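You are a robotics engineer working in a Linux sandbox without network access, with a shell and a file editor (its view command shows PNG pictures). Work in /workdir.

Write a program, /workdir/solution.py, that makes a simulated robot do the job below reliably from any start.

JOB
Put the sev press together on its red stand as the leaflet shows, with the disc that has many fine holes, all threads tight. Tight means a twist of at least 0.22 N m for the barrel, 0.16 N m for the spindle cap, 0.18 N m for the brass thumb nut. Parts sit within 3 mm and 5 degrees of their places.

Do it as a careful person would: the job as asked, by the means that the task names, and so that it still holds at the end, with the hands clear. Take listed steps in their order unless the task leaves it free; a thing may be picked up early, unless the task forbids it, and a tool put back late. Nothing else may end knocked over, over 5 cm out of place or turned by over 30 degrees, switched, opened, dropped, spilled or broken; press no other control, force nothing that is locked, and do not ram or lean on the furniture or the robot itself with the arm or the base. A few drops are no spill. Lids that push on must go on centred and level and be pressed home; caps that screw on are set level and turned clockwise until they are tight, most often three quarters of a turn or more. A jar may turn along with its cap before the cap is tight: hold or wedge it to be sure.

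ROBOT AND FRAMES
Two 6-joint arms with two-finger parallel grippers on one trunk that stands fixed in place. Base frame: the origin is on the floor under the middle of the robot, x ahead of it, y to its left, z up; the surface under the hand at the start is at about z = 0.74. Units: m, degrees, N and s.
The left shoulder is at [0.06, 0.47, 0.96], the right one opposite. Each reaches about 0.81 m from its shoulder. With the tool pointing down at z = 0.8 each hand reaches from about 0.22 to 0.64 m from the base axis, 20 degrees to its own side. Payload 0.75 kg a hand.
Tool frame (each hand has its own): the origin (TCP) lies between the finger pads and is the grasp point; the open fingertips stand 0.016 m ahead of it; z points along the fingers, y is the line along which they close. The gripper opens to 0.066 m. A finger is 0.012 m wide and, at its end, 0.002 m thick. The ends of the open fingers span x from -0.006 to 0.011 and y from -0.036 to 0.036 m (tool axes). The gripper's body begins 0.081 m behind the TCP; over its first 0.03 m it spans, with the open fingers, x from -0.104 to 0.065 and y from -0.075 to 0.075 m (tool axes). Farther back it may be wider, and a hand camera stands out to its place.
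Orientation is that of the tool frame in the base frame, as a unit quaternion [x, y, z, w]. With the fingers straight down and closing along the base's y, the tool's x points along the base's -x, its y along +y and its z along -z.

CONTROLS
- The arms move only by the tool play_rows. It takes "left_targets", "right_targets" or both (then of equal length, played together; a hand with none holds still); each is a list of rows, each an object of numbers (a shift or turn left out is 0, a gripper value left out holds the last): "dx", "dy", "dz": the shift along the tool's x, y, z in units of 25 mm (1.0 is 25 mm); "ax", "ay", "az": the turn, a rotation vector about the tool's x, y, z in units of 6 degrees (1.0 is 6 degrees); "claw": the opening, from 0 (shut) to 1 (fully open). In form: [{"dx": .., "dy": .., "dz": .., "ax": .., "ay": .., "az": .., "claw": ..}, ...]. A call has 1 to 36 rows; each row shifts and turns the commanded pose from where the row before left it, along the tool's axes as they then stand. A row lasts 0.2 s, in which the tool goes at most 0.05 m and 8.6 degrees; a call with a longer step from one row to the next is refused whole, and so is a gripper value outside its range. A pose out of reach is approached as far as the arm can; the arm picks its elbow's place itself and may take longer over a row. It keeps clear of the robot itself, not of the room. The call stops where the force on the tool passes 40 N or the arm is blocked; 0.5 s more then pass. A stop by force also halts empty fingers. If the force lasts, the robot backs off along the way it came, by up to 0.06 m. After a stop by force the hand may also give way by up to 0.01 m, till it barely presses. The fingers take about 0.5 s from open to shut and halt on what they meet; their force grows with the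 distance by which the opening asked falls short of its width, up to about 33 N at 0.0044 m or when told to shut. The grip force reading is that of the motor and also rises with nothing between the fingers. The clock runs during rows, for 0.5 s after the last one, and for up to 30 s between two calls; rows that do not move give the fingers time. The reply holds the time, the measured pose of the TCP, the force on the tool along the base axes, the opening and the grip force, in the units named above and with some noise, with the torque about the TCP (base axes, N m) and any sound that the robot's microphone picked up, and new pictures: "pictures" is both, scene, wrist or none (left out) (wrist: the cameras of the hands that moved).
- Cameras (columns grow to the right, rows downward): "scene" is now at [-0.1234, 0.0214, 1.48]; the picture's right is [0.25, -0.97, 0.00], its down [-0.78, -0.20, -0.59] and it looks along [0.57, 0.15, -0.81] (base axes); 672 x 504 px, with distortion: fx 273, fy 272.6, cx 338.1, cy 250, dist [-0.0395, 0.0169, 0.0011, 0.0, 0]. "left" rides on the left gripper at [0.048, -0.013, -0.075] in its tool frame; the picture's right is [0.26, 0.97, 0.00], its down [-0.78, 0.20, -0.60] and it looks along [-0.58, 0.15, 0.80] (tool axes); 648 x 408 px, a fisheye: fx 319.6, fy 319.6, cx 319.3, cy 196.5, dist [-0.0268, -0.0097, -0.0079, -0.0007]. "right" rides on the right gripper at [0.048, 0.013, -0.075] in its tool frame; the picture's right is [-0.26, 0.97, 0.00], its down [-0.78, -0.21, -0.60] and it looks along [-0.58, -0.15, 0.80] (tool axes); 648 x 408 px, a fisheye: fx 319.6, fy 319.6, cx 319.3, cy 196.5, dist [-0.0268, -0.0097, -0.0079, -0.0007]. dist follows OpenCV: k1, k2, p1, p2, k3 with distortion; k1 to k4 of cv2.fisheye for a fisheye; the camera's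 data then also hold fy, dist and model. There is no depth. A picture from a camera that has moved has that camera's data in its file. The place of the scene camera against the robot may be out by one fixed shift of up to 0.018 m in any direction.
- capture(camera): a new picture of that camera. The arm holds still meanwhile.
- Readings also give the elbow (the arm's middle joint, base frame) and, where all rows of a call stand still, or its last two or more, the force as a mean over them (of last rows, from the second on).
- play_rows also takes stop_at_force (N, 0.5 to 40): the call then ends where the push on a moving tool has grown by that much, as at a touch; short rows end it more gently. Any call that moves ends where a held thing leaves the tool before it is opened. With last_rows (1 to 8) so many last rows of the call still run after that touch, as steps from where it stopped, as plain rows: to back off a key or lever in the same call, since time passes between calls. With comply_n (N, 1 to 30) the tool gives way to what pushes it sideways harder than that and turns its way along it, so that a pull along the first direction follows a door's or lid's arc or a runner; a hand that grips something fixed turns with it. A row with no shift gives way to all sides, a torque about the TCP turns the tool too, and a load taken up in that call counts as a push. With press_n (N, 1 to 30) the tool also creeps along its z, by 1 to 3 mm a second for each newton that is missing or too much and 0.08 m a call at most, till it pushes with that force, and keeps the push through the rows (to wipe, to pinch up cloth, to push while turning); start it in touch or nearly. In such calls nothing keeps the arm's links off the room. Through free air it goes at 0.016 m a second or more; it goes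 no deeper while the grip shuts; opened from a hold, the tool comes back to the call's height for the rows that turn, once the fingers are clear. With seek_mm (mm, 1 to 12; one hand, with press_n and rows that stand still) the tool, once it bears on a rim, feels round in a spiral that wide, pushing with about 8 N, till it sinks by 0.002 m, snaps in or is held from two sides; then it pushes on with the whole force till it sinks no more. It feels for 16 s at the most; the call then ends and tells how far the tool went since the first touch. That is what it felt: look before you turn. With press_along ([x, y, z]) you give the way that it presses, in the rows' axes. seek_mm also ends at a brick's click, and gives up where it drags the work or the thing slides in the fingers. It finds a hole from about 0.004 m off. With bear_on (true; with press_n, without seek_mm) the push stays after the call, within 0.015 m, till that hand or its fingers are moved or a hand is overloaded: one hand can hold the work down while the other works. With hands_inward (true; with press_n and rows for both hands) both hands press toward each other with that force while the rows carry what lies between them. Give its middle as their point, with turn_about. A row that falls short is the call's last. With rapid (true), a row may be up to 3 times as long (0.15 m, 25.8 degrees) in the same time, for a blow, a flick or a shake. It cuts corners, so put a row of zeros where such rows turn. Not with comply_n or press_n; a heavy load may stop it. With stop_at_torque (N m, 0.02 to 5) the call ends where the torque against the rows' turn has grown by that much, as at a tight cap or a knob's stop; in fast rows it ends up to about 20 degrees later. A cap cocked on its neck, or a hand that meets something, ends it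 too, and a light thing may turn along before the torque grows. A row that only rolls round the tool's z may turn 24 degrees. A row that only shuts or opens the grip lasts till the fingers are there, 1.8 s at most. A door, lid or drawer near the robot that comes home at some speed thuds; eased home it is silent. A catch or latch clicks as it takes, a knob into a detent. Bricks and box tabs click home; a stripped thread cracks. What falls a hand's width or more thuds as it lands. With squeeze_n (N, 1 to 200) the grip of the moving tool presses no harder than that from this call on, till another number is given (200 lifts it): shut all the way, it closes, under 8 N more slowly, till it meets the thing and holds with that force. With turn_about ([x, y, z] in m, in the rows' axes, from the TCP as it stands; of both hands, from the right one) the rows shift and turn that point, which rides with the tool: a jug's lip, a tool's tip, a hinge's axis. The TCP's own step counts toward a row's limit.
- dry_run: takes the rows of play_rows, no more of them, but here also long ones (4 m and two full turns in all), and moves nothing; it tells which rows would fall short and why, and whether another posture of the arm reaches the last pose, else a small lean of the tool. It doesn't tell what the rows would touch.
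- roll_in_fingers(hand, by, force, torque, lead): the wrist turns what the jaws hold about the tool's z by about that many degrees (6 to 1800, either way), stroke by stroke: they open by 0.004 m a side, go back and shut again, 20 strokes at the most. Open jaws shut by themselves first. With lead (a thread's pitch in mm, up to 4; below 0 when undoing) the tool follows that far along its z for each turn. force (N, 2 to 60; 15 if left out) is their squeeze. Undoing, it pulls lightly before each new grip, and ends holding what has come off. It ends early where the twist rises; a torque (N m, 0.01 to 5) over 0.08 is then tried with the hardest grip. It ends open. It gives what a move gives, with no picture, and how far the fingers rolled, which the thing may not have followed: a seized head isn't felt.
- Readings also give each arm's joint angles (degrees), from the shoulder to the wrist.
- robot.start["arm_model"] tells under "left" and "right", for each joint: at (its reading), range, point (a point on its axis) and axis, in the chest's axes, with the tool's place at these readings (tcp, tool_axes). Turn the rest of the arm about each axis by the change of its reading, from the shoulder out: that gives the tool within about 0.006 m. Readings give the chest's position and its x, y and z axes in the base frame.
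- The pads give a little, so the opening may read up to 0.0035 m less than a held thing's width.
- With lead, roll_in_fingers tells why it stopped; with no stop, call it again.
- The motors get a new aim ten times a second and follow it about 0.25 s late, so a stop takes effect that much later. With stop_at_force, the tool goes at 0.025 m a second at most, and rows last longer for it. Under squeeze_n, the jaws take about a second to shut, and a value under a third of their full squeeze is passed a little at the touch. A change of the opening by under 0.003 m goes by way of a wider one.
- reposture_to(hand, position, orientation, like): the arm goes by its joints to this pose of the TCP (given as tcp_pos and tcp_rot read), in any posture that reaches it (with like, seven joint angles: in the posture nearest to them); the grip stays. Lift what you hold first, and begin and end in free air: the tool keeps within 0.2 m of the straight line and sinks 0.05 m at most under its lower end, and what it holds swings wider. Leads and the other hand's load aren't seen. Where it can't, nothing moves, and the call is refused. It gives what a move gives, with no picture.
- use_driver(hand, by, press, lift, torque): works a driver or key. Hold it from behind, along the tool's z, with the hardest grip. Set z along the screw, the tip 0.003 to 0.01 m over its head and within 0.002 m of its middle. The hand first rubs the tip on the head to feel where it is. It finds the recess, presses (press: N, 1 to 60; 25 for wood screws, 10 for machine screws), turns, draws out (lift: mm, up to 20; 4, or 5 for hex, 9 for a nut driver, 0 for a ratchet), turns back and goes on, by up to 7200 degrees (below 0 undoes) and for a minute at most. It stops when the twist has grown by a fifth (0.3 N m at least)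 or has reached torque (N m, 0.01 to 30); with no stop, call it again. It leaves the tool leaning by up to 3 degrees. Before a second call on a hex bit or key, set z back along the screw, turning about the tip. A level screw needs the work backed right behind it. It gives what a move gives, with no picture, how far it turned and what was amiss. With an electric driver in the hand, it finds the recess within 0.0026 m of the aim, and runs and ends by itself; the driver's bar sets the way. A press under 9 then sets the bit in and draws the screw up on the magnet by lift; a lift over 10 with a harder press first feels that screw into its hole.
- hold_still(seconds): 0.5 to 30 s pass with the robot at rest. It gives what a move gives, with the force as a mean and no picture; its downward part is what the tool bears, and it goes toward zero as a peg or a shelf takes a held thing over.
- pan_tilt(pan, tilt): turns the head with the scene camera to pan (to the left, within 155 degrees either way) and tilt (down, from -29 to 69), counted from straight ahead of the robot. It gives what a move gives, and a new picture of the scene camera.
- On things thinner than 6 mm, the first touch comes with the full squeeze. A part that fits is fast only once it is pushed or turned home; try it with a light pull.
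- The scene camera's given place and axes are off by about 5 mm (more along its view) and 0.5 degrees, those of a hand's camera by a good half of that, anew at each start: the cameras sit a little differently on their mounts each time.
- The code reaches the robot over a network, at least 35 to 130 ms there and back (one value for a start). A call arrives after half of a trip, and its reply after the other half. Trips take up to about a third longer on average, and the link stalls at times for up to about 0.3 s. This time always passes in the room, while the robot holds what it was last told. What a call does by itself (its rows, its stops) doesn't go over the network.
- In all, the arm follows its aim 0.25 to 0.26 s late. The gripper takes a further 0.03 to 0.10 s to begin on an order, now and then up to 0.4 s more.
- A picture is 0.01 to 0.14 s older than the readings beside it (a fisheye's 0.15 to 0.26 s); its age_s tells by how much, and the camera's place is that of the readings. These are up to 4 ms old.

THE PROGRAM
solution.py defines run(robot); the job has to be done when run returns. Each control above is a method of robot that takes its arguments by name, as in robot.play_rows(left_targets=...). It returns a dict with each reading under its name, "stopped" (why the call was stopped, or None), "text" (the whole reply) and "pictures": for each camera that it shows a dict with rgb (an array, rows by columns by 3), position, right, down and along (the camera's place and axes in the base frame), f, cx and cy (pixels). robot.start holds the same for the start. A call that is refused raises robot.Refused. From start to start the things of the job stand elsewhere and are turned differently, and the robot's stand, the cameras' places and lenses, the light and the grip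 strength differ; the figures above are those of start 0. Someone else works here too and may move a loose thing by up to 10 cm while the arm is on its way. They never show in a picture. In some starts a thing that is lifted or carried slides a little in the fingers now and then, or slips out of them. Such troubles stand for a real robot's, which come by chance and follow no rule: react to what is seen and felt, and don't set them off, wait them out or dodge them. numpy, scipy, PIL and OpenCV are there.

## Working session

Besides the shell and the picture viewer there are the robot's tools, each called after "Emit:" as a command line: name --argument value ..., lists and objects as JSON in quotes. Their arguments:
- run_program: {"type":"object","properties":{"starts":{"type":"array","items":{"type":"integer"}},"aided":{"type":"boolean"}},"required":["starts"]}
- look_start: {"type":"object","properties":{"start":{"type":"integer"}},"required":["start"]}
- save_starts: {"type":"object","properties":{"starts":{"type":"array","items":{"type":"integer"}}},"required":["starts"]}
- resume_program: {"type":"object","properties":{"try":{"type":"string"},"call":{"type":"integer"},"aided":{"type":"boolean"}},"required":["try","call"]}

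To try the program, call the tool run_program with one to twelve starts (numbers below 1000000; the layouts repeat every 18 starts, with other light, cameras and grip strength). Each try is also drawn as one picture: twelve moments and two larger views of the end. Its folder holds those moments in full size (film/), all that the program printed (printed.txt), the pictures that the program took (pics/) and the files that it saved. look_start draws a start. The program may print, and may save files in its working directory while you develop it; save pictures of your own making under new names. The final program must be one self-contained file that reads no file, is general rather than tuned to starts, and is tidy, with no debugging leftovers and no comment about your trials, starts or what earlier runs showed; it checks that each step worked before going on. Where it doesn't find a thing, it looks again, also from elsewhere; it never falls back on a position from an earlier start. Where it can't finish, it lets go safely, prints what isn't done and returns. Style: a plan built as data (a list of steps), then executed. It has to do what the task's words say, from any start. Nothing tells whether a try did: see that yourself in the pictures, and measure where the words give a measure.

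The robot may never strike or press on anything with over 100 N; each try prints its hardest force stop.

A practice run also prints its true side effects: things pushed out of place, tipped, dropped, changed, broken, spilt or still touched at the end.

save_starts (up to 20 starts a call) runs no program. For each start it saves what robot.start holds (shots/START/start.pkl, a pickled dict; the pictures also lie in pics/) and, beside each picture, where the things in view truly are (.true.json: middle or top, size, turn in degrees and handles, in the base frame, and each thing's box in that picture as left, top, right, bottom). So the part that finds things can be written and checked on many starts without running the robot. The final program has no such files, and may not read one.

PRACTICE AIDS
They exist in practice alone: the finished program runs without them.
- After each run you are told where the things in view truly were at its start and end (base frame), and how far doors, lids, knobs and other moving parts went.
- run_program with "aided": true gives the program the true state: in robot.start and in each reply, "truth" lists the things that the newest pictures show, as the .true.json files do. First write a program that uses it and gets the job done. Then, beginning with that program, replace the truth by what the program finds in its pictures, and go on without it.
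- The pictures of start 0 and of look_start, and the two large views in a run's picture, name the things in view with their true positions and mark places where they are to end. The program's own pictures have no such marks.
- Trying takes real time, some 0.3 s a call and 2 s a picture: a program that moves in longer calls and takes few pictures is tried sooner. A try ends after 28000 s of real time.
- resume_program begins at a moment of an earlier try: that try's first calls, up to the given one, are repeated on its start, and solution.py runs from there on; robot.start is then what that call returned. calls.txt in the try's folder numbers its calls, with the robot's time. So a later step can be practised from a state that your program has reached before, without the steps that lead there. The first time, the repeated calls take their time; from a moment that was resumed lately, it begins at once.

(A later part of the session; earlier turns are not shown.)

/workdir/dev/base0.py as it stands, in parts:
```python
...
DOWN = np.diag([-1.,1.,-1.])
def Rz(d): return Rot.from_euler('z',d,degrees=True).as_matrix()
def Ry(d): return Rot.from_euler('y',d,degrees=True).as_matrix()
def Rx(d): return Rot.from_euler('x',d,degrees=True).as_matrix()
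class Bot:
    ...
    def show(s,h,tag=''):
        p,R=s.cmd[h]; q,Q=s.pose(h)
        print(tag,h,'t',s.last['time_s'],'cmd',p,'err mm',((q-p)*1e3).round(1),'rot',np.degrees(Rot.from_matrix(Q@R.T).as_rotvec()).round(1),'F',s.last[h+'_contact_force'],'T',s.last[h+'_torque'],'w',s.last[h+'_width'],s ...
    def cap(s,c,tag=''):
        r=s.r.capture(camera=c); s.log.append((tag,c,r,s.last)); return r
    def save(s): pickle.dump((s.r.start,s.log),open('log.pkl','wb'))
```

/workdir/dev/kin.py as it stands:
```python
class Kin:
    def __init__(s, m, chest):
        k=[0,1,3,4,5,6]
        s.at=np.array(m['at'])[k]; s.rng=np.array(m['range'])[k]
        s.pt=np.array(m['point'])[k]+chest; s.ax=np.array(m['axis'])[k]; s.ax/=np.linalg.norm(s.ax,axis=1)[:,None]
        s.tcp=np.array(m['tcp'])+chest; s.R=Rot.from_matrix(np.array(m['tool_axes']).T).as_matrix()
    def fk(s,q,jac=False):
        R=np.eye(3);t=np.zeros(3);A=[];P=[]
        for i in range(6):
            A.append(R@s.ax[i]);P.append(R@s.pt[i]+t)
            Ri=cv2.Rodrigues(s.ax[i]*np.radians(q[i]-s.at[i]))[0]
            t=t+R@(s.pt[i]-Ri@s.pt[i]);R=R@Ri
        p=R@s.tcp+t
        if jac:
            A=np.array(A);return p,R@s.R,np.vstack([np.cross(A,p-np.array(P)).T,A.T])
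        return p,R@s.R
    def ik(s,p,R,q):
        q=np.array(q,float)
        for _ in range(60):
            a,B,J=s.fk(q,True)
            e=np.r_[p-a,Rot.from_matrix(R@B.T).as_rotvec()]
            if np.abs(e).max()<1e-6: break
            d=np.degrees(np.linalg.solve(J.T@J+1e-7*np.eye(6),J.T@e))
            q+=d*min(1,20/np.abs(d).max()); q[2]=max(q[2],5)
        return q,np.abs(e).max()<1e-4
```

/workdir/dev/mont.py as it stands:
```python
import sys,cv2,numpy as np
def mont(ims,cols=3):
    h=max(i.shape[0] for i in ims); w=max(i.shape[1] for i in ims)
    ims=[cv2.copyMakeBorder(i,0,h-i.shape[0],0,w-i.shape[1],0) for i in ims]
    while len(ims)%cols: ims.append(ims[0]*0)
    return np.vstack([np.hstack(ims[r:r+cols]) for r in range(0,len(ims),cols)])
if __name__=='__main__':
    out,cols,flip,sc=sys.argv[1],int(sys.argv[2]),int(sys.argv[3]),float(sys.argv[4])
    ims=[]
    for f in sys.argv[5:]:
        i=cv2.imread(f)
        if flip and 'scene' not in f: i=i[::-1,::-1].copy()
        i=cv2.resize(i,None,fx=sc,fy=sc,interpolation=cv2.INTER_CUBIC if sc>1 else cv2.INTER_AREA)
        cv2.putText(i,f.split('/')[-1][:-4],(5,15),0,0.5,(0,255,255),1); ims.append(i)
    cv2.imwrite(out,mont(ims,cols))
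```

View /workdir/pics/m.png

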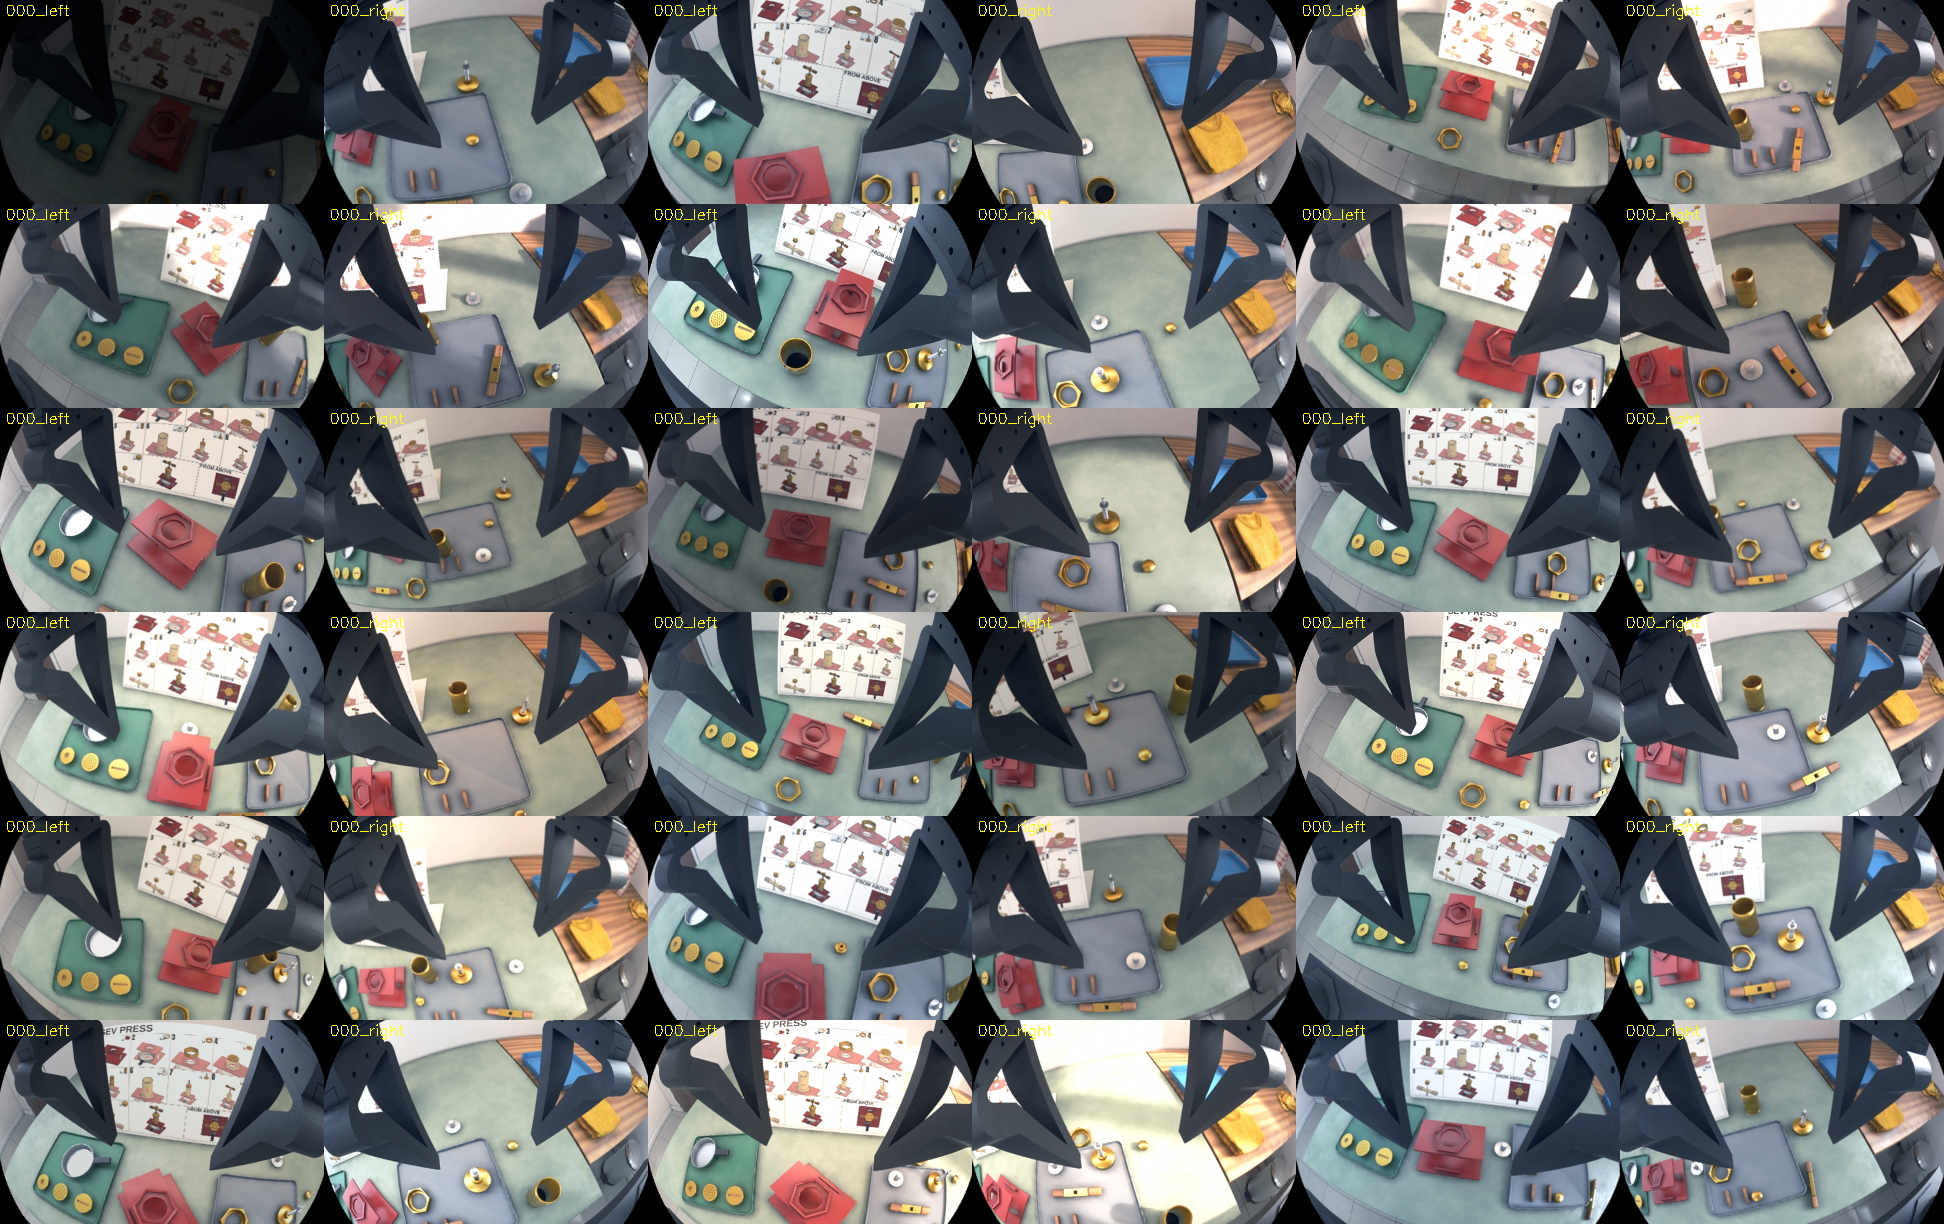

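```bash
cd /workdir; cat dev/base0.py dev/kin.py > dev/lib0.py; python3 -c "
import sys; sys.path.insert(0,'dev')
from lib0 import *
st,log=pickle.load(open('runs/004_start7/log.pkl','rb'))
for s in (0,1,7):
  m=pickle.load(open(f'shots/{s}/start.pkl','rb'))['arm_model']
  for h in m:
    K=Kin(m[h],np.array([0,0,.96])); print(h,np.linalg.norm(np.diff(np.vstack([K.pt,K.tcp]),axis=0),axis=1), K.fk([0,0,90,0,0,0])[0], K.fk([0,0,90,0,0,0])[1].round(3).ravel(), K.fk([0,0,90,0,0,0],True)[2][3:].T.round(2).ravel())
for tag,c,r,last in log[::4]:
    K=Kin(st['arm_model'][c],np.array([0,0,.96]))
    q=np.array(last[c+'_joint angles'])[[0,1,3,4,5,6]]
    p,R=K.fk(q); Rm=Rot.from_quat(last[c+'_tcp_rot']).as_matrix(); P=r['pictures'][c]
    print(c,((p-last[c+'_tcp_pos'])*1e3).round(1),np.degrees(Rot.from_matrix(R@Rm.T).as_rotvec()).round(2), Rm.T@(P['position']-last[c+'_tcp_pos']), Rm.T@P['right'], Rm.T@P['along'])
"
cat dev/base0.py dev/kin.py > solution.py; cat >> solution.py <<'E'
def run(robot):
    b=Bot(robot)
    T={t['name']:t for t in robot.start['truth']}
    K={h:Kin(robot.start['arm_model'][h],np.array([0,0,0.96])) for h in('left','right')}
    def q(h): return np.array(b.last[h+'_joint angles'])[[0,1,3,4,5,6]]
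    rng=np.random.default_rng(0)
    moves=[]
    def go(h,p,R,**k):
        b.go(h,p,R,step=0.03,turn=6,**k); moves.append((h,b.cmd[h],{k:v for k,v in b.last.items() if k not in('pictures','truth')}))
    go('right',[0.3,-0.4,1.05],DOWN)
    S=np.array(T['press stand']['centre'])
    # joint-wise small steps
    go('left',[0.42,0.3,0.95],Rz(-25)@DOWN)
    q0,_=K['left'].ik(*b.cmd['left'],q('left'))
    for amp in (0.25,):
        cur=q0.copy()
        for sgn,n in((1,8),(-1,16),(1,16)):
            for i in range(n):
                cur=cur+sgn*amp*np.array([1,1,-1,1,1,1]); go('left',*K['left'].fk(cur))
    for i in range(3):
        b.last=robot.hold_still(seconds=2); b.show('left','hold')
    n=0
    while n<44:
        yaw=rng.uniform(-120,50); 
        R=Rz(-30)@Ry(-rng.uniform(-15,25))@Rx(rng.uniform(-12,12))@Rz(yaw+30)@DOWN
        cam=np.array([0.048,-0.013,-0.075]); al=np.array([-0.33+rng.uniform(-.05,.05),0.13,0.9]); al/=np.linalg.norm(al)
        p=S-R@(cam+al*rng.uniform(0.2,0.34))
        qq,ok=K['left'].ik(p,R,q('left'))
        if not ok or qq[2]<35 or qq[4]<30 or qq[4]>118 or p[2]<0.88 or p[0]>0.5: continue
        go('left',p,R,still=2); b.cap('left','stand'); n+=1
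        if n%4==1:
            s=rng.choice([-1,1],6)
            for sg in (1,-1):
                go('left',*K['left'].fk(qq+sg*s*2.5)); go('left',p,R,still=2); b.cap('left','stand'); n+=1
    for h,y in(('left',0.55),('right',-0.3)):
        go(h,[0.5,y,1.0],Ry(-25)@DOWN)
        for c in (1,0.75,0.5,0.25,0.0):
            go(h,*b.cmd[h],claw=c,still=2); b.cap(h,'finger')
    b.save(); pickle.dump(moves,open('moves.pkl','wb'))
E
```

```text
left [0.048  0.3059 0.2    0.1    0.1048 0.095 ] [0.6193 0.47   1.2601] [ 0.001 -0.     1.    -0.001  1.     0.    -1.    -0.001  0.001] [ 0.  0. -1.  0.  1.  0.  0.  1.  0. -1.  0.  0. -0.  1. -0. -1. -0.  0.]
right [0.0481 0.3058 0.2    0.1    0.1048 0.095 ] [ 0.6194 -0.4699  1.2602] [ 0.001 -0.     1.     0.001  1.     0.    -1.     0.001  0.001] [ 0.  0.  1. -0.  1.  0. -0.  1.  0.  1.  0.  0. -0.  1. -0.  1.  0.  0.]
left [0.048  0.3059 0.2    0.1    0.1047 0.095 ] [0.6193 0.47   1.26  ] [ 0.001 -0.     1.    -0.001  1.     0.    -1.    -0.001  0.001] [ 0.  0. -1.  0.  1.  0.  0.  1.  0. -1.  0.  0. -0.  1. -0. -1. -0.  0.]
right [0.0481 0.3058 0.1999 0.1    0.1048 0.095 ] [ 0.6194 -0.47    1.2601] [ 0.001  0.     1.     0.001  1.    -0.    -1.     0.001  0.001] [ 0.  0.  1.  0.  1.  0.  0.  1. -0.  1.  0. -0.  0.  1.  0.  1. -0. -0.]
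left [0.0481 0.3059 0.2    0.1    0.1047 0.095 ] [0.6193 0.4701 1.26  ] [ 0.001 -0.     1.    -0.001  1.     0.    -1.    -0.001  0.001] [ 0.  0. -1.  0.  1.  0.  0.  1. -0. -1. -0.  0. -0.  1. -0. -1. -0.  0.]
right [0.048  0.3059 0.2    0.1    0.1047 0.095 ] [ 0.6193 -0.47    1.2601] [ 0.001 -0.     1.     0.001  1.     0.    -1.     0.001  0.001] [ 0.  0.  1.  0.  1.  0.  0.  1.  0.  1. -0. -0.  0.  1. -0.  1.  0. -0.]
left [ 0.  -0.2  0.4] [-0.08  0.01  0.01] [ 0.0474 -0.0123 -0.0744] [0.2557 0.9668 0.0014] [-0.5796  0.1521  0.8006]
left [ 0.1 -0.1 -0.2] [-0.1  -0.04  0.1 ] [ 0.0476 -0.0122 -0.0752] [ 0.2565  0.9666 -0.0004] [-0.578   0.1537  0.8014]
left [ 0.3  0.4 -0. ] [-0.04 -0.02  0.01] [ 0.0476 -0.0126 -0.0745] [0.2529 0.9675 0.0001] [-0.579   0.1512  0.8012]
left [ 0.   0.2 -0.2] [ 0.05  0.02 -0.  ] [ 0.0481 -0.0123 -0.0749] [0.2562 0.9666 0.0006] [-0.5783  0.1528  0.8015]
left [-0.2  0.1  0. ] [ 0.03 -0.01 -0.03] [ 0.0477 -0.0117 -0.0745] [0.2564 0.9666 0.0005] [-0.5773  0.1526  0.8021]
left [ 0.2  0.3 -0.1] [-0.02 -0.13  0.03] [ 0.0483 -0.0126 -0.0747] [0.2575 0.9663 0.0002] [-0.578   0.1539  0.8014]
left [ 0.2 -0.1 -0.1] [0.08 0.06 0.05] [ 0.0479 -0.0132 -0.0752] [ 0.2553  0.9668 -0.0023] [-0.5762  0.1541  0.8026]
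right [-0.5 -0.1 -0.4] [-0.12 -0.02  0.02] [ 0.0494  0.0128 -0.0741] [-0.2553  0.9669  0.001 ] [-0.5813 -0.1544  0.799 ]
right [-0.3 -0.  -0.1] [0.03 0.04 0.02] [ 0.0487  0.0128 -0.0744] [-0.2545  0.9671 -0.0015] [-0.5814 -0.1518  0.7993]
right [-0.1 -0.4 -0.3] [-0.05  0.01 -0.12] [ 0.0482  0.013  -0.0742] [-0.2563  0.9665  0.0018] [-0.5805 -0.1553  0.7993]
right [-0.5 -0.1 -0.4] [-0.14  0.02  0.05] [ 0.0483  0.013  -0.0742] [-0.256   0.9667  0.0008] [-0.5815 -0.1547  0.7986]
right [-0.4  0.4 -0. ] [-0.06  0.07  0.07] [ 0.0487  0.0129 -0.0743] [-0.2545  0.967   0.0006] [-0.579  -0.1529  0.8008]
```

Emit:
run_program --starts '[7,5,10]' --aided true

```text
start 7: the program ran to its end; ended at 192 s after 177 calls; force stops 0; side effects: none; picture: runs/005_start7/film.png
truly, at the start (base frame, m): press stand middle [0.442, 0.215, 0.776], turned -85.0 degrees; catch pan middle [0.449, 0.533, 0.755], turned -171.0 degrees; six-sided ring middle [0.434, -0.051, 0.752], turned -17.0 degrees; fine-holed disc middle [0.328, 0.485, 0.759], turned -84.0 degrees; piston middle [0.331, -0.209, 0.756], turned -134.0 degrees; cross handle middle [0.354, -0.036, 0.751], turned 77.0 degrees; barrel middle [0.285, 0.213, 0.784], turned -152.0 degrees; spindle cap middle [0.548, -0.123, 0.784], turned -34.0 degrees; brass thumb nut middle [0.433, -0.195, 0.749], turned 28.0 degrees; grey tray middle [0.386, -0.019, 0.748], turned -91.0 degrees; slit disc middle [0.337, 0.407, 0.759], turned -84.0 degrees; folded yellow t-shirt middle [0.433, -0.509, 0.77], turned -89.0 degrees; folded yellow t-shirt middle [0.437, -0.505, 0.75], turned -91.0 degrees; leaflet middle [0.671, 0.27, 0.873], turned -87.0 degrees
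truly, at the end (base frame, m): press stand middle [0.442, 0.215, 0.776], turned -85.0 degrees; catch pan middle [0.449, 0.533, 0.755], turned -171.0 degrees; six-sided ring middle [0.434, -0.051, 0.752], turned -17.0 degrees; fine-holed disc middle [0.328, 0.485, 0.759], turned -84.0 degrees; piston middle [0.331, -0.209, 0.756], turned -134.0 degrees; cross handle middle [0.354, -0.036, 0.751], turned 77.0 degrees; barrel middle [0.285, 0.213, 0.784], turned -152.0 degrees; spindle cap middle [0.548, -0.123, 0.784], turned -34.0 degrees; brass thumb nut middle [0.433, -0.195, 0.749], turned 28.0 degrees; green tray middle [0.4, 0.492, 0.749], turned -84.0 degrees; star disc middle [0.32, 0.562, 0.759], turned -84.0 degrees; folded yellow t-shirt middle [0.433, -0.509, 0.77], turned -89.0 degrees; slit disc middle [0.337, 0.407, 0.759], turned -84.0 degrees; folded yellow t-shirt middle [0.437, -0.505, 0.75], turned -91.0 degrees; leaflet middle [0.671, 0.27, 0.873], turned -87.0 degrees; blue basket middle [0.664, -0.538, 0.757], turned 0.0 degrees
2, 0.07, -0.06] w 0.066 0.1 q [40.6, -0.1, 0.0, 119.8, -8.7, 43.7, -3.4] None
 left t 171.1 cmd [0.3973 0.2598 0.9941] err mm [-2.8 -1.   1.5] rot [-0.7  0.3  0.5] F [-12.0, 9.9, -6.0] T [-0.37, -0.29, -0.03] w 0.066 0.2 q [36.9, 7.7, 0.0, 93.2, -9.4, 79.1, -55.9] None
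 left t 175.2 cmd [0.5  0.55 1.  ] err mm [-5.7 -3.6 -5. ] rot [-1.1  0.8 -0.5] F [-13.2, -4.1, -2.9] T [-0.01, 0.44, -0.15] w 0.066 0.2 q [-12.9, 2.5, 0.0, 103.0, 8.3, 51.5, -17.1] None
 left t 176.4 cmd [0.5  0.55 1.  ] err mm [-5.3 -3.  -4.6] rot [-1.2  0.8 -0.5] F [-12.0, -2.9, -1.0] T [-0.01, 0.41, -0.11] w 0.066 0.1 q [-13.0, 2.5, 0.0, 102.9, 8.4, 51.4, -17.1] None
 left t 177.9 cmd [0.5  0.55 1.  ] err mm [-4.1 -2.4 -4.1] rot [-1.3  0.6 -0. ] F [-12.6, -2.3, -3.9] T [0.0, -0.19, 0.02] w 0.05 0.0 q [-13.0, 2.6, 0.0, 102.6, 8.3, 51.4, -16.7] None
 left t 179.4 cmd [0.5  0.55 1.  ] err mm [-3.7 -2.4 -3.7] rot [-1.3  0.5 -0. ] F [-6.9, -2.0, 0.1] T [0.13, -0.03, 0.03] w 0.0331 0.0 q [-13.0, 2.7, 0.0, 102.6, 8.3, 51.4, -16.7] None
 left t 180.9 cmd [0.5  0.55 1.  ] err mm [-3.6 -2.3 -3.6] rot [-1.3  0.5 -0. ] F [-5.3, -2.6, 0.2] T [0.08, 0.09, 0.03] w 0.0159 0.1 q [-13.0, 2.7, 0.0, 102.5, 8.4, 51.4, -16.8] None
 left t 182.4 cmd [0.5  0.55 1.  ] err mm [-3.2 -2.2 -3.3] rot [-1.3  0.5 -0. ] F [-6.3, -1.8, -0.3] T [0.1, 0.1, -0.01] w 0.0 24.3 q [-13.1, 2.7, 0.0, 102.5, 8.4, 51.4, -16.8] None
 right t 184.7 cmd [ 0.5 -0.3  1. ] err mm [-8.2 -3.7  4.1] rot [ 0.5  0.5 -0.1] F [-12.6, -7.2, -3.1] T [-0.11, 0.46, -0.09] w 0.0661 0.1 q [25.3, 6.5, 0.0, 96.0, -11.9, 55.5, 30.2] None
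 right t 185.9 cmd [ 0.5 -0.3  1. ] err mm [-7.1 -3.6  4.5] rot [ 0.5  0.4 -0. ] F [-12.2, -6.4, -2.4] T [-0.08, 0.47, -0.1] w 0.0661 0.0 q [25.3, 6.7, 0.0, 95.8, -12.0, 55.4, 30.2] None
 right t 187.4 cmd [ 0.5 -0.3  1. ] err mm [-5.7 -2.7  5. ] rot [0.6 0.  0. ] F [-7.3, -3.2, -0.4] T [-0.14, 0.43, -0.09] w 0.0499 0.0 q [25.3, 6.7, 0.0, 95.8, -12.0, 55.1, 30.3] None
 right t 188.9 cmd [ 0.5 -0.3  1. ] err mm [-5.5 -2.2  5.3] rot [ 0.5 -0.1 -0. ] F [-11.5, -6.7, -4.4] T [0.23, -0.27, 0.06] w 0.0328 0.0 q [25.4, 6.8, 0.0, 95.7, -12.3, 55.1, 30.5] None
 right t 190.4 cmd [ 0.5 -0.3  1. ] err mm [-5.3 -1.7  5.3] rot [ 0.5 -0.1 -0. ] F [-8.4, -3.5, -1.6] T [-0.15, 0.05, -0.05] w 0.0171 0.1 q [25.4, 6.8, 0.0, 95.6, -12.2, 55.1, 30.5] None
 right t 191.9 cmd [ 0.5 -0.3  1. ] err mm [-4.8 -2.1  5.7] rot [ 0.3 -0.2  0.1] F [-10.4, -5.7, -3.8] T [0.23, -0.23, 0.09] w 0.0001 23.8 q [25.4, 6.8, 0.0, 95.6, -12.4, 55.1, 30.5] None

start 5: the program ran to its end; ended at 198 s after 177 calls; force stops 0; side effects: none; picture: runs/005_start5/film.png
truly, at the start (base frame, m): press stand middle [0.427, 0.194, 0.776], turned -90.0 degrees; catch pan middle [0.463, 0.565, 0.755], turned 164.0 degrees; six-sided ring middle [0.389, 0.05, 0.752], turned -90.0 degrees; fine-holed disc middle [0.318, 0.475, 0.759], turned -93.0 degrees; piston middle [0.394, -0.03, 0.76], turned -90.0 degrees; cross handle middle [0.363, -0.101, 0.751], turned -166.0 degrees; barrel middle [0.569, -0.069, 0.784], turned 15.0 degrees; spindle cap middle [0.432, -0.198, 0.784], turned -151.0 degrees; brass thumb nut middle [0.319, 0.192, 0.749], turned -48.0 degrees; grey tray middle [0.389, -0.025, 0.748], turned -90.0 degrees; slit disc middle [0.314, 0.397, 0.759], turned -93.0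 degrees; green tray middle [0.39, 0.472, 0.749], turned -93.0 degrees; leaflet middle [0.671, 0.194, 0.873], turned -91.0 degrees; star disc middle [0.321, 0.553, 0.759], turned -93.0 degrees
truly, at the end (base frame, m): press stand middle [0.427, 0.194, 0.776], turned -90.0 degrees; catch pan middle [0.463, 0.565, 0.755], turned 164.0 degrees; six-sided ring middle [0.389, 0.05, 0.752], turned -90.0 degrees; fine-holed disc middle [0.318, 0.475, 0.759], turned -93.0 degrees; piston middle [0.394, -0.03, 0.76], turned -90.0 degrees; cross handle middle [0.363, -0.101, 0.751], turned -166.0 degrees; barrel middle [0.569, -0.069, 0.784], turned 15.0 degrees; spindle cap middle [0.432, -0.198, 0.784], turned -151.0 degrees; brass thumb nut middle [0.319, 0.192, 0.749], turned -48.0 degrees; green tray middle [0.39, 0.472, 0.749], turned -93.0 degrees; star disc middle [0.321, 0.553, 0.759], turned -93.0 degrees; folded yellow t-shirt middle [0.433, -0.509, 0.77], turned -89.0 degrees; folded yellow t-shirt middle [0.437, -0.505, 0.75], turned -91.0 degrees; slit disc middle [0.314, 0.397, 0.759], turned -93.0 degrees; blue basket middle [0.664, -0.538, 0.757], turned 0.0 degrees; grey tray middle [0.389, -0.025, 0.748], turned -90.0 degrees
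-0.01, -0.09, -0.06] w 0.0661 0.1 q [45.4, 0.5, 0.0, 118.7, -10.9, 45.2, 2.8] None
 left t 175.9 cmd [0.3823 0.2388 0.9941] err mm [-2.4 -0.6  2.4] rot [-0.5 -0.   0.2] F [-11.8, 10.0, -5.0] T [-0.34, -0.2, -0.01] w 0.0661 0.1 q [40.8, 7.8, 0.0, 92.9, -9.8, 79.8, -52.4] None
 left t 180.2 cmd [0.5  0.55 1.  ] err mm [-3.9 -2.9 -1.8] rot [-0.8  0.4 -0.3] F [-9.6, -3.5, -0.8] T [-0.12, 0.38, -0.09] w 0.0661 0.0 q [-12.8, 2.4, 0.0, 102.5, 7.8, 51.5, -16.5] None
 left t 181.4 cmd [0.5  0.55 1.  ] err mm [-3.  -2.4 -1.3] rot [-0.8  0.  -0.2] F [-7.3, -1.9, 0.4] T [-0.14, 0.33, -0.07] w 0.0661 0.0 q [-12.8, 2.4, 0.0, 102.5, 7.8, 51.2, -16.4] None
 left t 182.9 cmd [0.5  0.55 1.  ] err mm [-2.3 -1.5 -1.8] rot [-0.7  0.3  0.4] F [-14.5, -2.6, -4.3] T [-0.02, -0.34, 0.04] w 0.0502 0.0 q [-12.8, 2.6, 0.0, 102.3, 7.5, 51.3, -15.7] None
 left t 184.5 cmd [0.5  0.55 1.  ] err mm [-1.9 -2.1 -1.5] rot [-1.   0.2  0.4] F [-5.2, -1.7, 0.2] T [0.01, 0.33, -0.02] w 0.0329 0.0 q [-12.8, 2.7, 0.0, 102.2, 7.8, 51.3, -15.8] None
 left t 186.0 cmd [0.5  0.55 1.  ] err mm [-1.7 -1.8 -1.5] rot [-0.9  0.2  0.4] F [-7.1, -1.4, 0.5] T [-0.16, 0.12, -0.05] w 0.0169 0.0 q [-12.8, 2.7, 0.0, 102.2, 7.7, 51.3, -15.8] None
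 left t 187.6 cmd [0.5  0.55 1.  ] err mm [-1.7 -1.6 -1.5] rot [-0.8  0.2  0.3] F [-1.1, 0.4, 2.1] T [-0.19, 0.26, 0.01] w 0.0 17.8 q [-12.8, 2.7, 0.0, 102.2, 7.6, 51.3, -15.8] None
 right t 189.9 cmd [ 0.5 -0.3  1. ] err mm [-4.7 -3.   3.3] rot [0.6 0.7 0. ] F [-11.1, -5.6, -2.4] T [-0.12, 0.42, -0.05] w 0.0662 0.1 q [25.0, 7.3, 0.0, 95.2, -11.5, 55.6, 29.8] None
 right t 191.2 cmd [ 0.5 -0.3  1. ] err mm [-2.5 -2.1  3. ] rot [0.7 0.4 0. ] F [-6.8, -5.2, -0.6] T [-0.12, 0.4, -0.07] w 0.0662 0.0 q [25.1, 7.5, 0.0, 95.0, -11.6, 55.3, 30.0] None
 right t 192.7 cmd [ 0.5 -0.3  1. ] err mm [-1.5 -1.6  3.6] rot [ 0.9  0.  -0.2] F [-8.9, -4.7, -0.3] T [0.06, 0.05, 0.02] w 0.0501 0.0 q [25.1, 7.6, 0.0, 94.9, -11.8, 55.1, 30.2] None
 right t 194.3 cmd [ 0.5 -0.3  1. ] err mm [-1.4 -1.4  3.7] rot [ 0.9  0.  -0.2] F [-8.3, -4.5, -0.2] T [0.02, 0.17, 0.01] w 0.0332 0.0 q [25.1, 7.6, 0.0, 94.9, -11.9, 55.1, 30.3] None
 right t 195.8 cmd [ 0.5 -0.3  1. ] err mm [-1.3 -1.2  3.7] rot [ 0.9  0.  -0.2] F [-1.5, -1.7, 2.6] T [-0.03, 0.22, -0.04] w 0.016 0.0 q [25.2, 7.6, 0.0, 94.9, -11.9, 55.0, 30.5] None
 right t 197.4 cmd [ 0.5 -0.3  1. ] err mm [-1.7 -1.1  3.4] rot [ 0.8  0.  -0.3] F [-2.7, -1.4, 1.7] T [-0.03, 0.19, -0.04] w 0.0004 18.1 q [25.2, 7.6, 0.0, 94.9, -12.0, 55.0, 30.6] None

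start 10: the program ran to its end; ended at 198 s after 177 calls; force stops 0; side effects: none; picture: runs/005_start10/film.png
truly, at the start (base frame, m): press stand middle [0.442, 0.197, 0.776], turned 86.0 degrees; catch pan middle [0.492, 0.459, 0.755], turned -3.0 degrees; six-sided ring middle [0.302, 0.225, 0.748], turned 88.0 degrees; fine-holed disc middle [0.374, 0.435, 0.759], turned -93.0 degrees; piston middle [0.592, -0.109, 0.756], turned 22.0 degrees; cross handle middle [0.55, 0.07, 0.755], turned -103.0 degrees; barrel middle [0.491, -0.241, 0.784], turned -12.0 degrees; spindle cap middle [0.514, -0.049, 0.788], turned 96.0 degrees; brass thumb nut middle [0.393, -0.127, 0.753], turned -104.0 degrees; grey tray middle [0.439, -0.075, 0.748], turned -90.0 degrees; slit disc middle [0.369, 0.357, 0.759], turned -93.0 degrees; green tray middle [0.445, 0.431, 0.749], turned -93.0 degrees
truly, at the end (base frame, m): press stand middle [0.442, 0.197, 0.776], turned 86.0 degrees; catch pan middle [0.492, 0.459, 0.755], turned -3.0 degrees; six-sided ring middle [0.302, 0.225, 0.748], turned 88.0 degrees; fine-holed disc middle [0.374, 0.435, 0.759], turned -93.0 degrees; piston middle [0.592, -0.109, 0.756], turned 22.0 degrees; cross handle middle [0.55, 0.07, 0.755], turned -103.0 degrees; barrel middle [0.491, -0.241, 0.784], turned -12.0 degrees; spindle cap middle [0.514, -0.049, 0.788], turned 96.0 degrees; brass thumb nut middle [0.393, -0.127, 0.753], turned -104.0 degrees; star disc middle [0.378, 0.513, 0.759], turned -93.0 degrees; green tray middle [0.445, 0.431, 0.749], turned -93.0 degrees; slit disc middle [0.369, 0.357, 0.759], turned -93.0 degrees; folded yellow t-shirt middle [0.483, -0.559, 0.77], turned -89.0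 degrees; folded yellow t-shirt middle [0.487, -0.555, 0.75], turned -91.0 degrees; grey tray middle [0.439, -0.075, 0.748], turned -90.0 degrees; blue basket middle [0.714, -0.588, 0.757], turned 0.0 degrees
.21, -0.03] w 0.0659 0.1 q [43.2, 2.0, 0.0, 117.0, -10.1, 45.1, -0.2] None
 left t 176.4 cmd [0.3973 0.2418 0.9941] err mm [-1.1 -0.2  2.3] rot [-0.8 -0.1  0.4] F [-12.7, 9.8, -5.4] T [-0.32, -0.27, -0.01] w 0.0659 0.0 q [38.8, 9.6, 0.0, 90.4, -9.6, 79.9, -54.2] None
 left t 180.5 cmd [0.5  0.55 1.  ] err mm [-4.2 -2.3 -3.1] rot [-1.   0.8 -0.3] F [-13.7, -3.4, -2.8] T [-0.02, 0.33, -0.1] w 0.0659 0.0 q [-12.9, 2.7, 0.0, 102.4, 8.0, 51.8, -16.8] None
 left t 181.8 cmd [0.5  0.55 1.  ] err mm [-3.8 -1.8 -2.7] rot [-1.1  0.6 -0.2] F [-11.7, -4.5, -2.3] T [0.05, 0.26, -0.08] w 0.0659 0.1 q [-13.0, 2.7, 0.0, 102.3, 8.2, 51.8, -16.8] None
 left t 183.3 cmd [0.5  0.55 1.  ] err mm [-2.3 -0.5 -1.9] rot [-1.   0.2  0.1] F [-4.4, -0.5, 3.1] T [-0.17, 0.41, -0.07] w 0.0501 0.1 q [-13.0, 2.7, 0.0, 102.3, 7.8, 51.3, -16.3] None
 left t 184.8 cmd [0.5  0.55 1.  ] err mm [-1.7 -1.2 -1.8] rot [-1.1  0.   0.2] F [-6.4, -1.6, 1.4] T [0.03, 0.26, -0.07] w 0.0331 0.0 q [-13.0, 2.7, 0.0, 102.2, 8.2, 51.2, -16.4] None
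 left t 186.4 cmd [0.5  0.55 1.  ] err mm [-1.7 -1.  -1.9] rot [-1.1  0.   0.2] F [-2.0, -0.2, 2.7] T [-0.2, 0.23, -0.04] w 0.016 0.0 q [-13.0, 2.7, 0.0, 102.2, 8.1, 51.2, -16.4] None
 left t 187.9 cmd [0.5  0.55 1.  ] err mm [-1.7 -0.8 -2. ] rot [-1.   0.   0.1] F [-1.3, -0.6, 0.9] T [-0.15, 0.26, -0.01] w 0.0 25.0 q [-13.0, 2.7, 0.0, 102.2, 8.0, 51.2, -16.4] None
 right t 190.2 cmd [ 0.5 -0.3  1. ] err mm [-5.4 -3.4  1.6] rot [ 0.6  0.8 -0.1] F [-13.6, -6.2, -3.1] T [-0.12, 0.4, -0.09] w 0.0658 0.0 q [25.0, 7.3, 0.0, 95.5, -11.5, 55.5, 29.9] None
 right t 191.5 cmd [ 0.5 -0.3  1. ] err mm [-3.6 -2.2  2.2] rot [ 0.6  0.5 -0.2] F [-9.2, -5.3, -0.8] T [-0.13, 0.36, -0.07] w 0.0658 0.0 q [25.2, 7.5, 0.0, 95.2, -11.8, 55.3, 30.3] None
 right t 193.0 cmd [ 0.5 -0.3  1. ] err mm [-1.9 -1.   2.9] rot [ 0.7  0.  -0.3] F [-3.1, -2.1, 1.7] T [-0.12, 0.39, -0.1] w 0.0499 0.0 q [25.3, 7.5, 0.0, 95.2, -12.2, 54.9, 30.8] None
 right t 194.5 cmd [ 0.5 -0.3  1. ] err mm [-1.8 -0.9  2.8] rot [ 0.6 -0.1 -0.1] F [-0.1, -0.1, 2.3] T [-0.21, 0.35, -0.12] w 0.0329 0.0 q [25.3, 7.5, 0.0, 95.2, -12.2, 54.8, 30.6] None
 right t 196.1 cmd [ 0.5 -0.3  1. ] err mm [-2.9 -1.7  2.6] rot [ 0.5  0.2 -0.1] F [-12.8, -6.3, -4.6] T [0.22, -0.31, 0.08] w 0.0172 0.1 q [25.3, 7.5, 0.0, 95.1, -12.1, 55.2, 30.6] None
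 right t 197.6 cmd [ 0.5 -0.3  1. ] err mm [-2.6 -1.8  2.8] rot [ 0.4  0.  -0.3] F [-6.7, -3.6, -1.8] T [0.02, 0.14, -0.02] w 0.0001 25.0 q [25.3, 7.5, 0.0, 95.1, -12.3, 55.2, 30.7] None
```

```bash
cd /workdir; ls runs
```

```text
002_start1
003_start4
004_start7
005_start10
005_start5
005_start7
```

```bash
cd /workdir; cat > dev/a1.py <<'E'
import sys; sys.path.insert(0,'dev')
from lib0 import *
s=7
st,log=pickle.load(open(f'runs/005_start{s}/log.pkl','rb'))
mv=pickle.load(open(f'runs/005_start{s}/moves.pkl','rb'))
K=Kin(st['arm_model']['left'],np.array([0,0,.96]))
prev=None
for i,(h,cmd,last) in enumerate(mv[:70]):
    if h!='left': continue
    q=np.array(last['left_joint angles'])[[0,1,3,4,5,6]]
    qc,_=K.ik(*cmd,q)
    if prev is None: q0=qc; prev=qc
    if i<42: print(i,(qc-q0)[0].round(2),((q-q0)*[1,1,-1,1,1,1]).round(1))
    else: print(i,np.sign(qc-prev).astype(int),(q-qc).round(1),qc.round())
    prev=qc
E
python3 dev/a1.py; grep hold runs/005_start7/printed.txt | cut -c1-120
```

```text
1 0.0 [ 0.1 -1.   0.4  0.3  0.6  0.4]
2 0.25 [ 0.  -0.5  0.3  0.6  0.5 -0.2]
3 0.5 [ 0.2 -0.   0.4  0.9  0.7 -0. ]
4 0.75 [0.6 0.1 0.4 0.9 0.7 0.2]
5 1.0 [0.7 0.4 0.7 1.2 1.2 0.6]
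6 1.25 [1.1 0.5 0.7 1.3 1.2 0.7]
7 1.5 [1.2 0.9 0.9 2.  1.2 1. ]
8 1.75 [1.5 1.3 1.5 2.2 1.7 1.4]
9 2.0 [1.9 1.5 1.6 2.2 1.8 1.6]
10 1.75 [1.9 1.6 1.6 2.2 1.8 1.7]
11 1.5 [1.6 1.6 1.7 2.1 1.8 1.6]
12 1.25 [1.4 1.6 1.6 1.8 1.6 1.4]
13 1.0 [0.9 1.6 1.5 1.6 1.5 1. ]
14 0.75 [0.7 1.6 1.4 1.4 1.4 0.5]
15 0.5 [0.5 1.5 0.7 1.3 0.7 0.4]
16 0.25 [ 0.   1.5  0.7  1.3  0.6 -0.1]
17 0.0 [ 0.   1.5  0.5  0.4  0.5 -0.1]
18 -0.25 [-0.3  1.3  0.4  0.4  0.5 -0.4]
19 -0.5 [-0.5  1.   0.1  0.  -0.  -0.5]
20 -0.75 [-0.8  0.9 -0.   0.  -0.  -0.8]
21 -1.0 [-1.   0.4 -0.4 -0.4 -0.4 -1.3]
22 -1.25 [-1.2  0.1 -0.8 -0.7 -0.9 -1.5]
23 -1.5 [-1.4 -0.1 -1.  -0.7 -1.  -1.5]
24 -1.75 [-1.8 -0.4 -1.5 -1.  -1.5 -1.7]
25 -2.0 [-2.2 -0.6 -1.6 -1.1 -1.5 -2.5]
26 -1.75 [-2.1 -0.6 -1.6 -1.1 -1.6 -2.4]
27 -1.5 [-1.7 -0.6 -1.6 -1.1 -1.4 -2.1]
28 -1.25 [-1.3 -0.6 -1.6 -1.1 -1.4 -1.6]
29 -1.0 [-1.2 -0.6 -1.5 -0.4 -1.3 -1.4]
30 -0.75 [-1.2 -0.6 -1.4 -0.2 -1.1 -1.4]
31 -0.5 [-0.8 -0.6 -1.3 -0.2 -1.1 -1.2]
32 -0.25 [-0.4 -0.6 -0.6  0.2 -0.3 -0.5]
33 -0.0 [-0.3 -0.5 -0.5  0.3 -0.2 -0.6]
34 0.25 [ 0.  -0.1 -0.   0.6  0.3 -0.2]
35 0.5 [ 0.4 -0.1  0.1  0.6  0.4  0.1]
36 0.75 [0.6 0.3 0.3 1.  0.6 0.5]
37 1.0 [1.1 0.5 0.4 1.  0.6 1. ]
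38 1.25 [1.1 0.8 0.8 1.7 0.8 0.8]
39 1.5 [1.2 1.1 1.1 1.9 1.2 0.8]
40 1.75 [1.5 1.5 1.5 2.2 1.7 1.3]
41 2.0 [1.8 1.6 1.6 2.2 1.8 1.6]
42 [ 1  1 -1  1  1  1] [-0.4 -0.7  0.7  0.1 -0.1 -0.7] [30. 14. 84. 11. 86. 17.]
43 [1 1 1 1 1 1] [-0.4 -0.9  0.1  0.1 -0.6 -0.4] [33. 17. 86. 14. 89. 20.]
44 [-1 -1 -1 -1 -1 -1] [-0.   1.5  0.7  0.3  0.1 -0.1] [30. 14. 84. 11. 86. 17.]
45 [-1 -1 -1 -1 -1 -1] [ 0.2  1.4  0.9  0.4 -0.1  0.3] [28. 12. 81.  9. 84. 15.]
46 [1 1 1 1 1 1] [-0.3 -0.4 -0.6  0.1 -0.1 -0.4] [30. 14. 84. 11. 86. 17.]
47 [ 1 -1  1 -1 -1  1] [-0.3  0.7 -0.6  0.   0.3 -0.3] [ 57. -12. 130. -23.  48.  44.]
48 [-1  1 -1  1  1 -1] [-0.  -0.5  0.7  0.6 -0.2 -0.2] [  21.    2.  112.   12.   54. -101.]
49 [-1 -1 -1 -1 -1 -1] [-0.   1.   0.7  0.9  0.5 -0.4] [  18.   -0.  110.   10.   51. -103.]
50 [1 1 1 1 1 1] [ 0.1 -0.2 -0.5  0.2 -0.3 -0.1] [  21.    2.  112.   12.   54. -101.]
51 [1 1 1 1 1 1] [-0.6 -0.4 -0.1  0.6 -0.7 -1.2] [ 23.   5. 115.  15.  56. -98.]
52 [-1 -1 -1 -1 -1 -1] [-0.3  0.9  0.6  0.6  0.3 -0.4] [  21.    2.  112.   12.   54. -101.]
53 [ 1  1 -1 -1 -1  1] [-0.1 -0.6  0.3  0.5 -0.2 -0.3] [ 34.   4. 111.  -6.  53. -61.]
54 [ 1 -1  1 -1 -1  1] [-0.1  0.4  0.5  0.3 -0.3 -0. ] [ 50.  -1. 114. -17.  47. 110.]
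55 [ 1 -1  1 -1  1  1] [-0.3  1.1 -0.4  0.4 -0.5 -0.1] [ 53.  -3. 116. -19.  50. 112.]
56 [-1  1 -1  1 -1 -1] [ 0.4 -0.5  0.4 -0.3  0.4  0.8] [ 50.  -1. 114. -17.  47. 110.]
57 [-1  1 -1  1 -1 -1] [ 0.5 -0.4  0.6 -0.5  0.2  1.1] [ 48.   2. 111. -14.  45. 107.]
58 [ 1 -1  1 -1  1  1] [-0.3  1.1 -0.1  0.1 -0.7 -0.2] [ 50.  -1. 114. -17.  47. 110.]
59 [-1  1 -1  1  1 -1] [-0.1 -0.5  0.3  0.2 -0.1  0. ] [38. 14. 80.  1. 88.  7.]
60 [-1 -1  1  1 -1 -1] [ 0.4  1.2 -0.8  0.2  0.5  0.3] [ 31.   8. 108.   5.  57. -31.]
61 [ 1 -1 -1  1 -1 -1] [ 0.1  1.3 -0.1 -0.2  1.   0.5] [ 33.   5. 105.   7.  55. -34.]
62 [-1  1  1 -1  1  1] [ 0.3 -0.8 -0.2  0.4 -0.4 -0.3] [ 31.   8. 108.   5.  57. -31.]
63 [-1  1  1 -1  1  1] [ 0.4 -0.5 -0.5  0.6 -0.3 -0.1] [ 28.  10. 110.   2.  60. -29.]
64 [ 1 -1 -1  1 -1 -1] [-0.   1.7 -0.2  0.2  0.5  0. ] [ 31.   8. 108.   5.  57. -31.]
65 [ 1  1 -1 -1  1  1] [-0.2 -0.1  0.2  0.1 -0.2 -0.3] [41. 36. 66. -6. 92. 27.]
66 [-1  1 -1  1  1  1] [ 0.   0.1 -0.5  0.   0.3 -0.3] [36. 39. 54.  5. 99. 66.]
67 [ 1  1  1 -1  1 -1] [-0.1 -0.4 -1.1  0.3  0.2  0.4] [ 39.  42.  56.   3. 101.  63.]
68 [-1 -1 -1  1 -1  1] [ 0.1  2.1  0.  -0.1  0.4 -0.4] [36. 39. 54.  5. 99. 66.]
69 [-1 -1 -1  1 -1  1] [ 0.3  2.4 -0.6 -0.2  0.9  0. ] [34. 37. 51.  8. 96. 68.]
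hold left t 39.2 cmd [0.4134 0.2803 0.9461] err mm [-0.4  0.3  1.8] rot [-0.3 -0.3 -0.2] F [-10.7, 5.4, -2.0] T [-0.09, 
hold left t 41.8 cmd [0.4134 0.2803 0.9461] err mm [0.1 0.  1.9] rot [-0.5 -0.3 -0.3] F [-9.4, 5.1, -2.4] T [-0.06, -0.3
hold left t 44.4 cmd [0.4134 0.2803 0.9461] err mm [ 0.2 -0.3  2. ] rot [-0.5 -0.3 -0.3] F [-6.9, 4.0, -1.7] T [-0.05, -
```

```bash
cd /workdir; python3 -c "
import sys; sys.path.insert(0,'dev')
import pickle,cv2,numpy as np
from mont import mont
st,log=pickle.load(open('runs/005_start5/log.pkl','rb'))
L=[(c,r,last) for tag,c,r,last in log if tag=='finger']
ims=[]
for k in (0,2,3,4):
    c,r,last=L[k]
    im=r['pictures'][c]['rgb'][:,:,::-1]; im=(255*(im/255.)**0.6).astype(np.uint8)
    im=cv2.resize(im,None,fx=1.5,fy=1.5,interpolation=cv2.INTER_CUBIC); ims.append(im); print(c,last[c+'_width'])
cv2.imwrite('pics/m.png',mont(ims,2))
"
```

```text
left 0.0661
left 0.0329
left 0.0169
left 0.0
```

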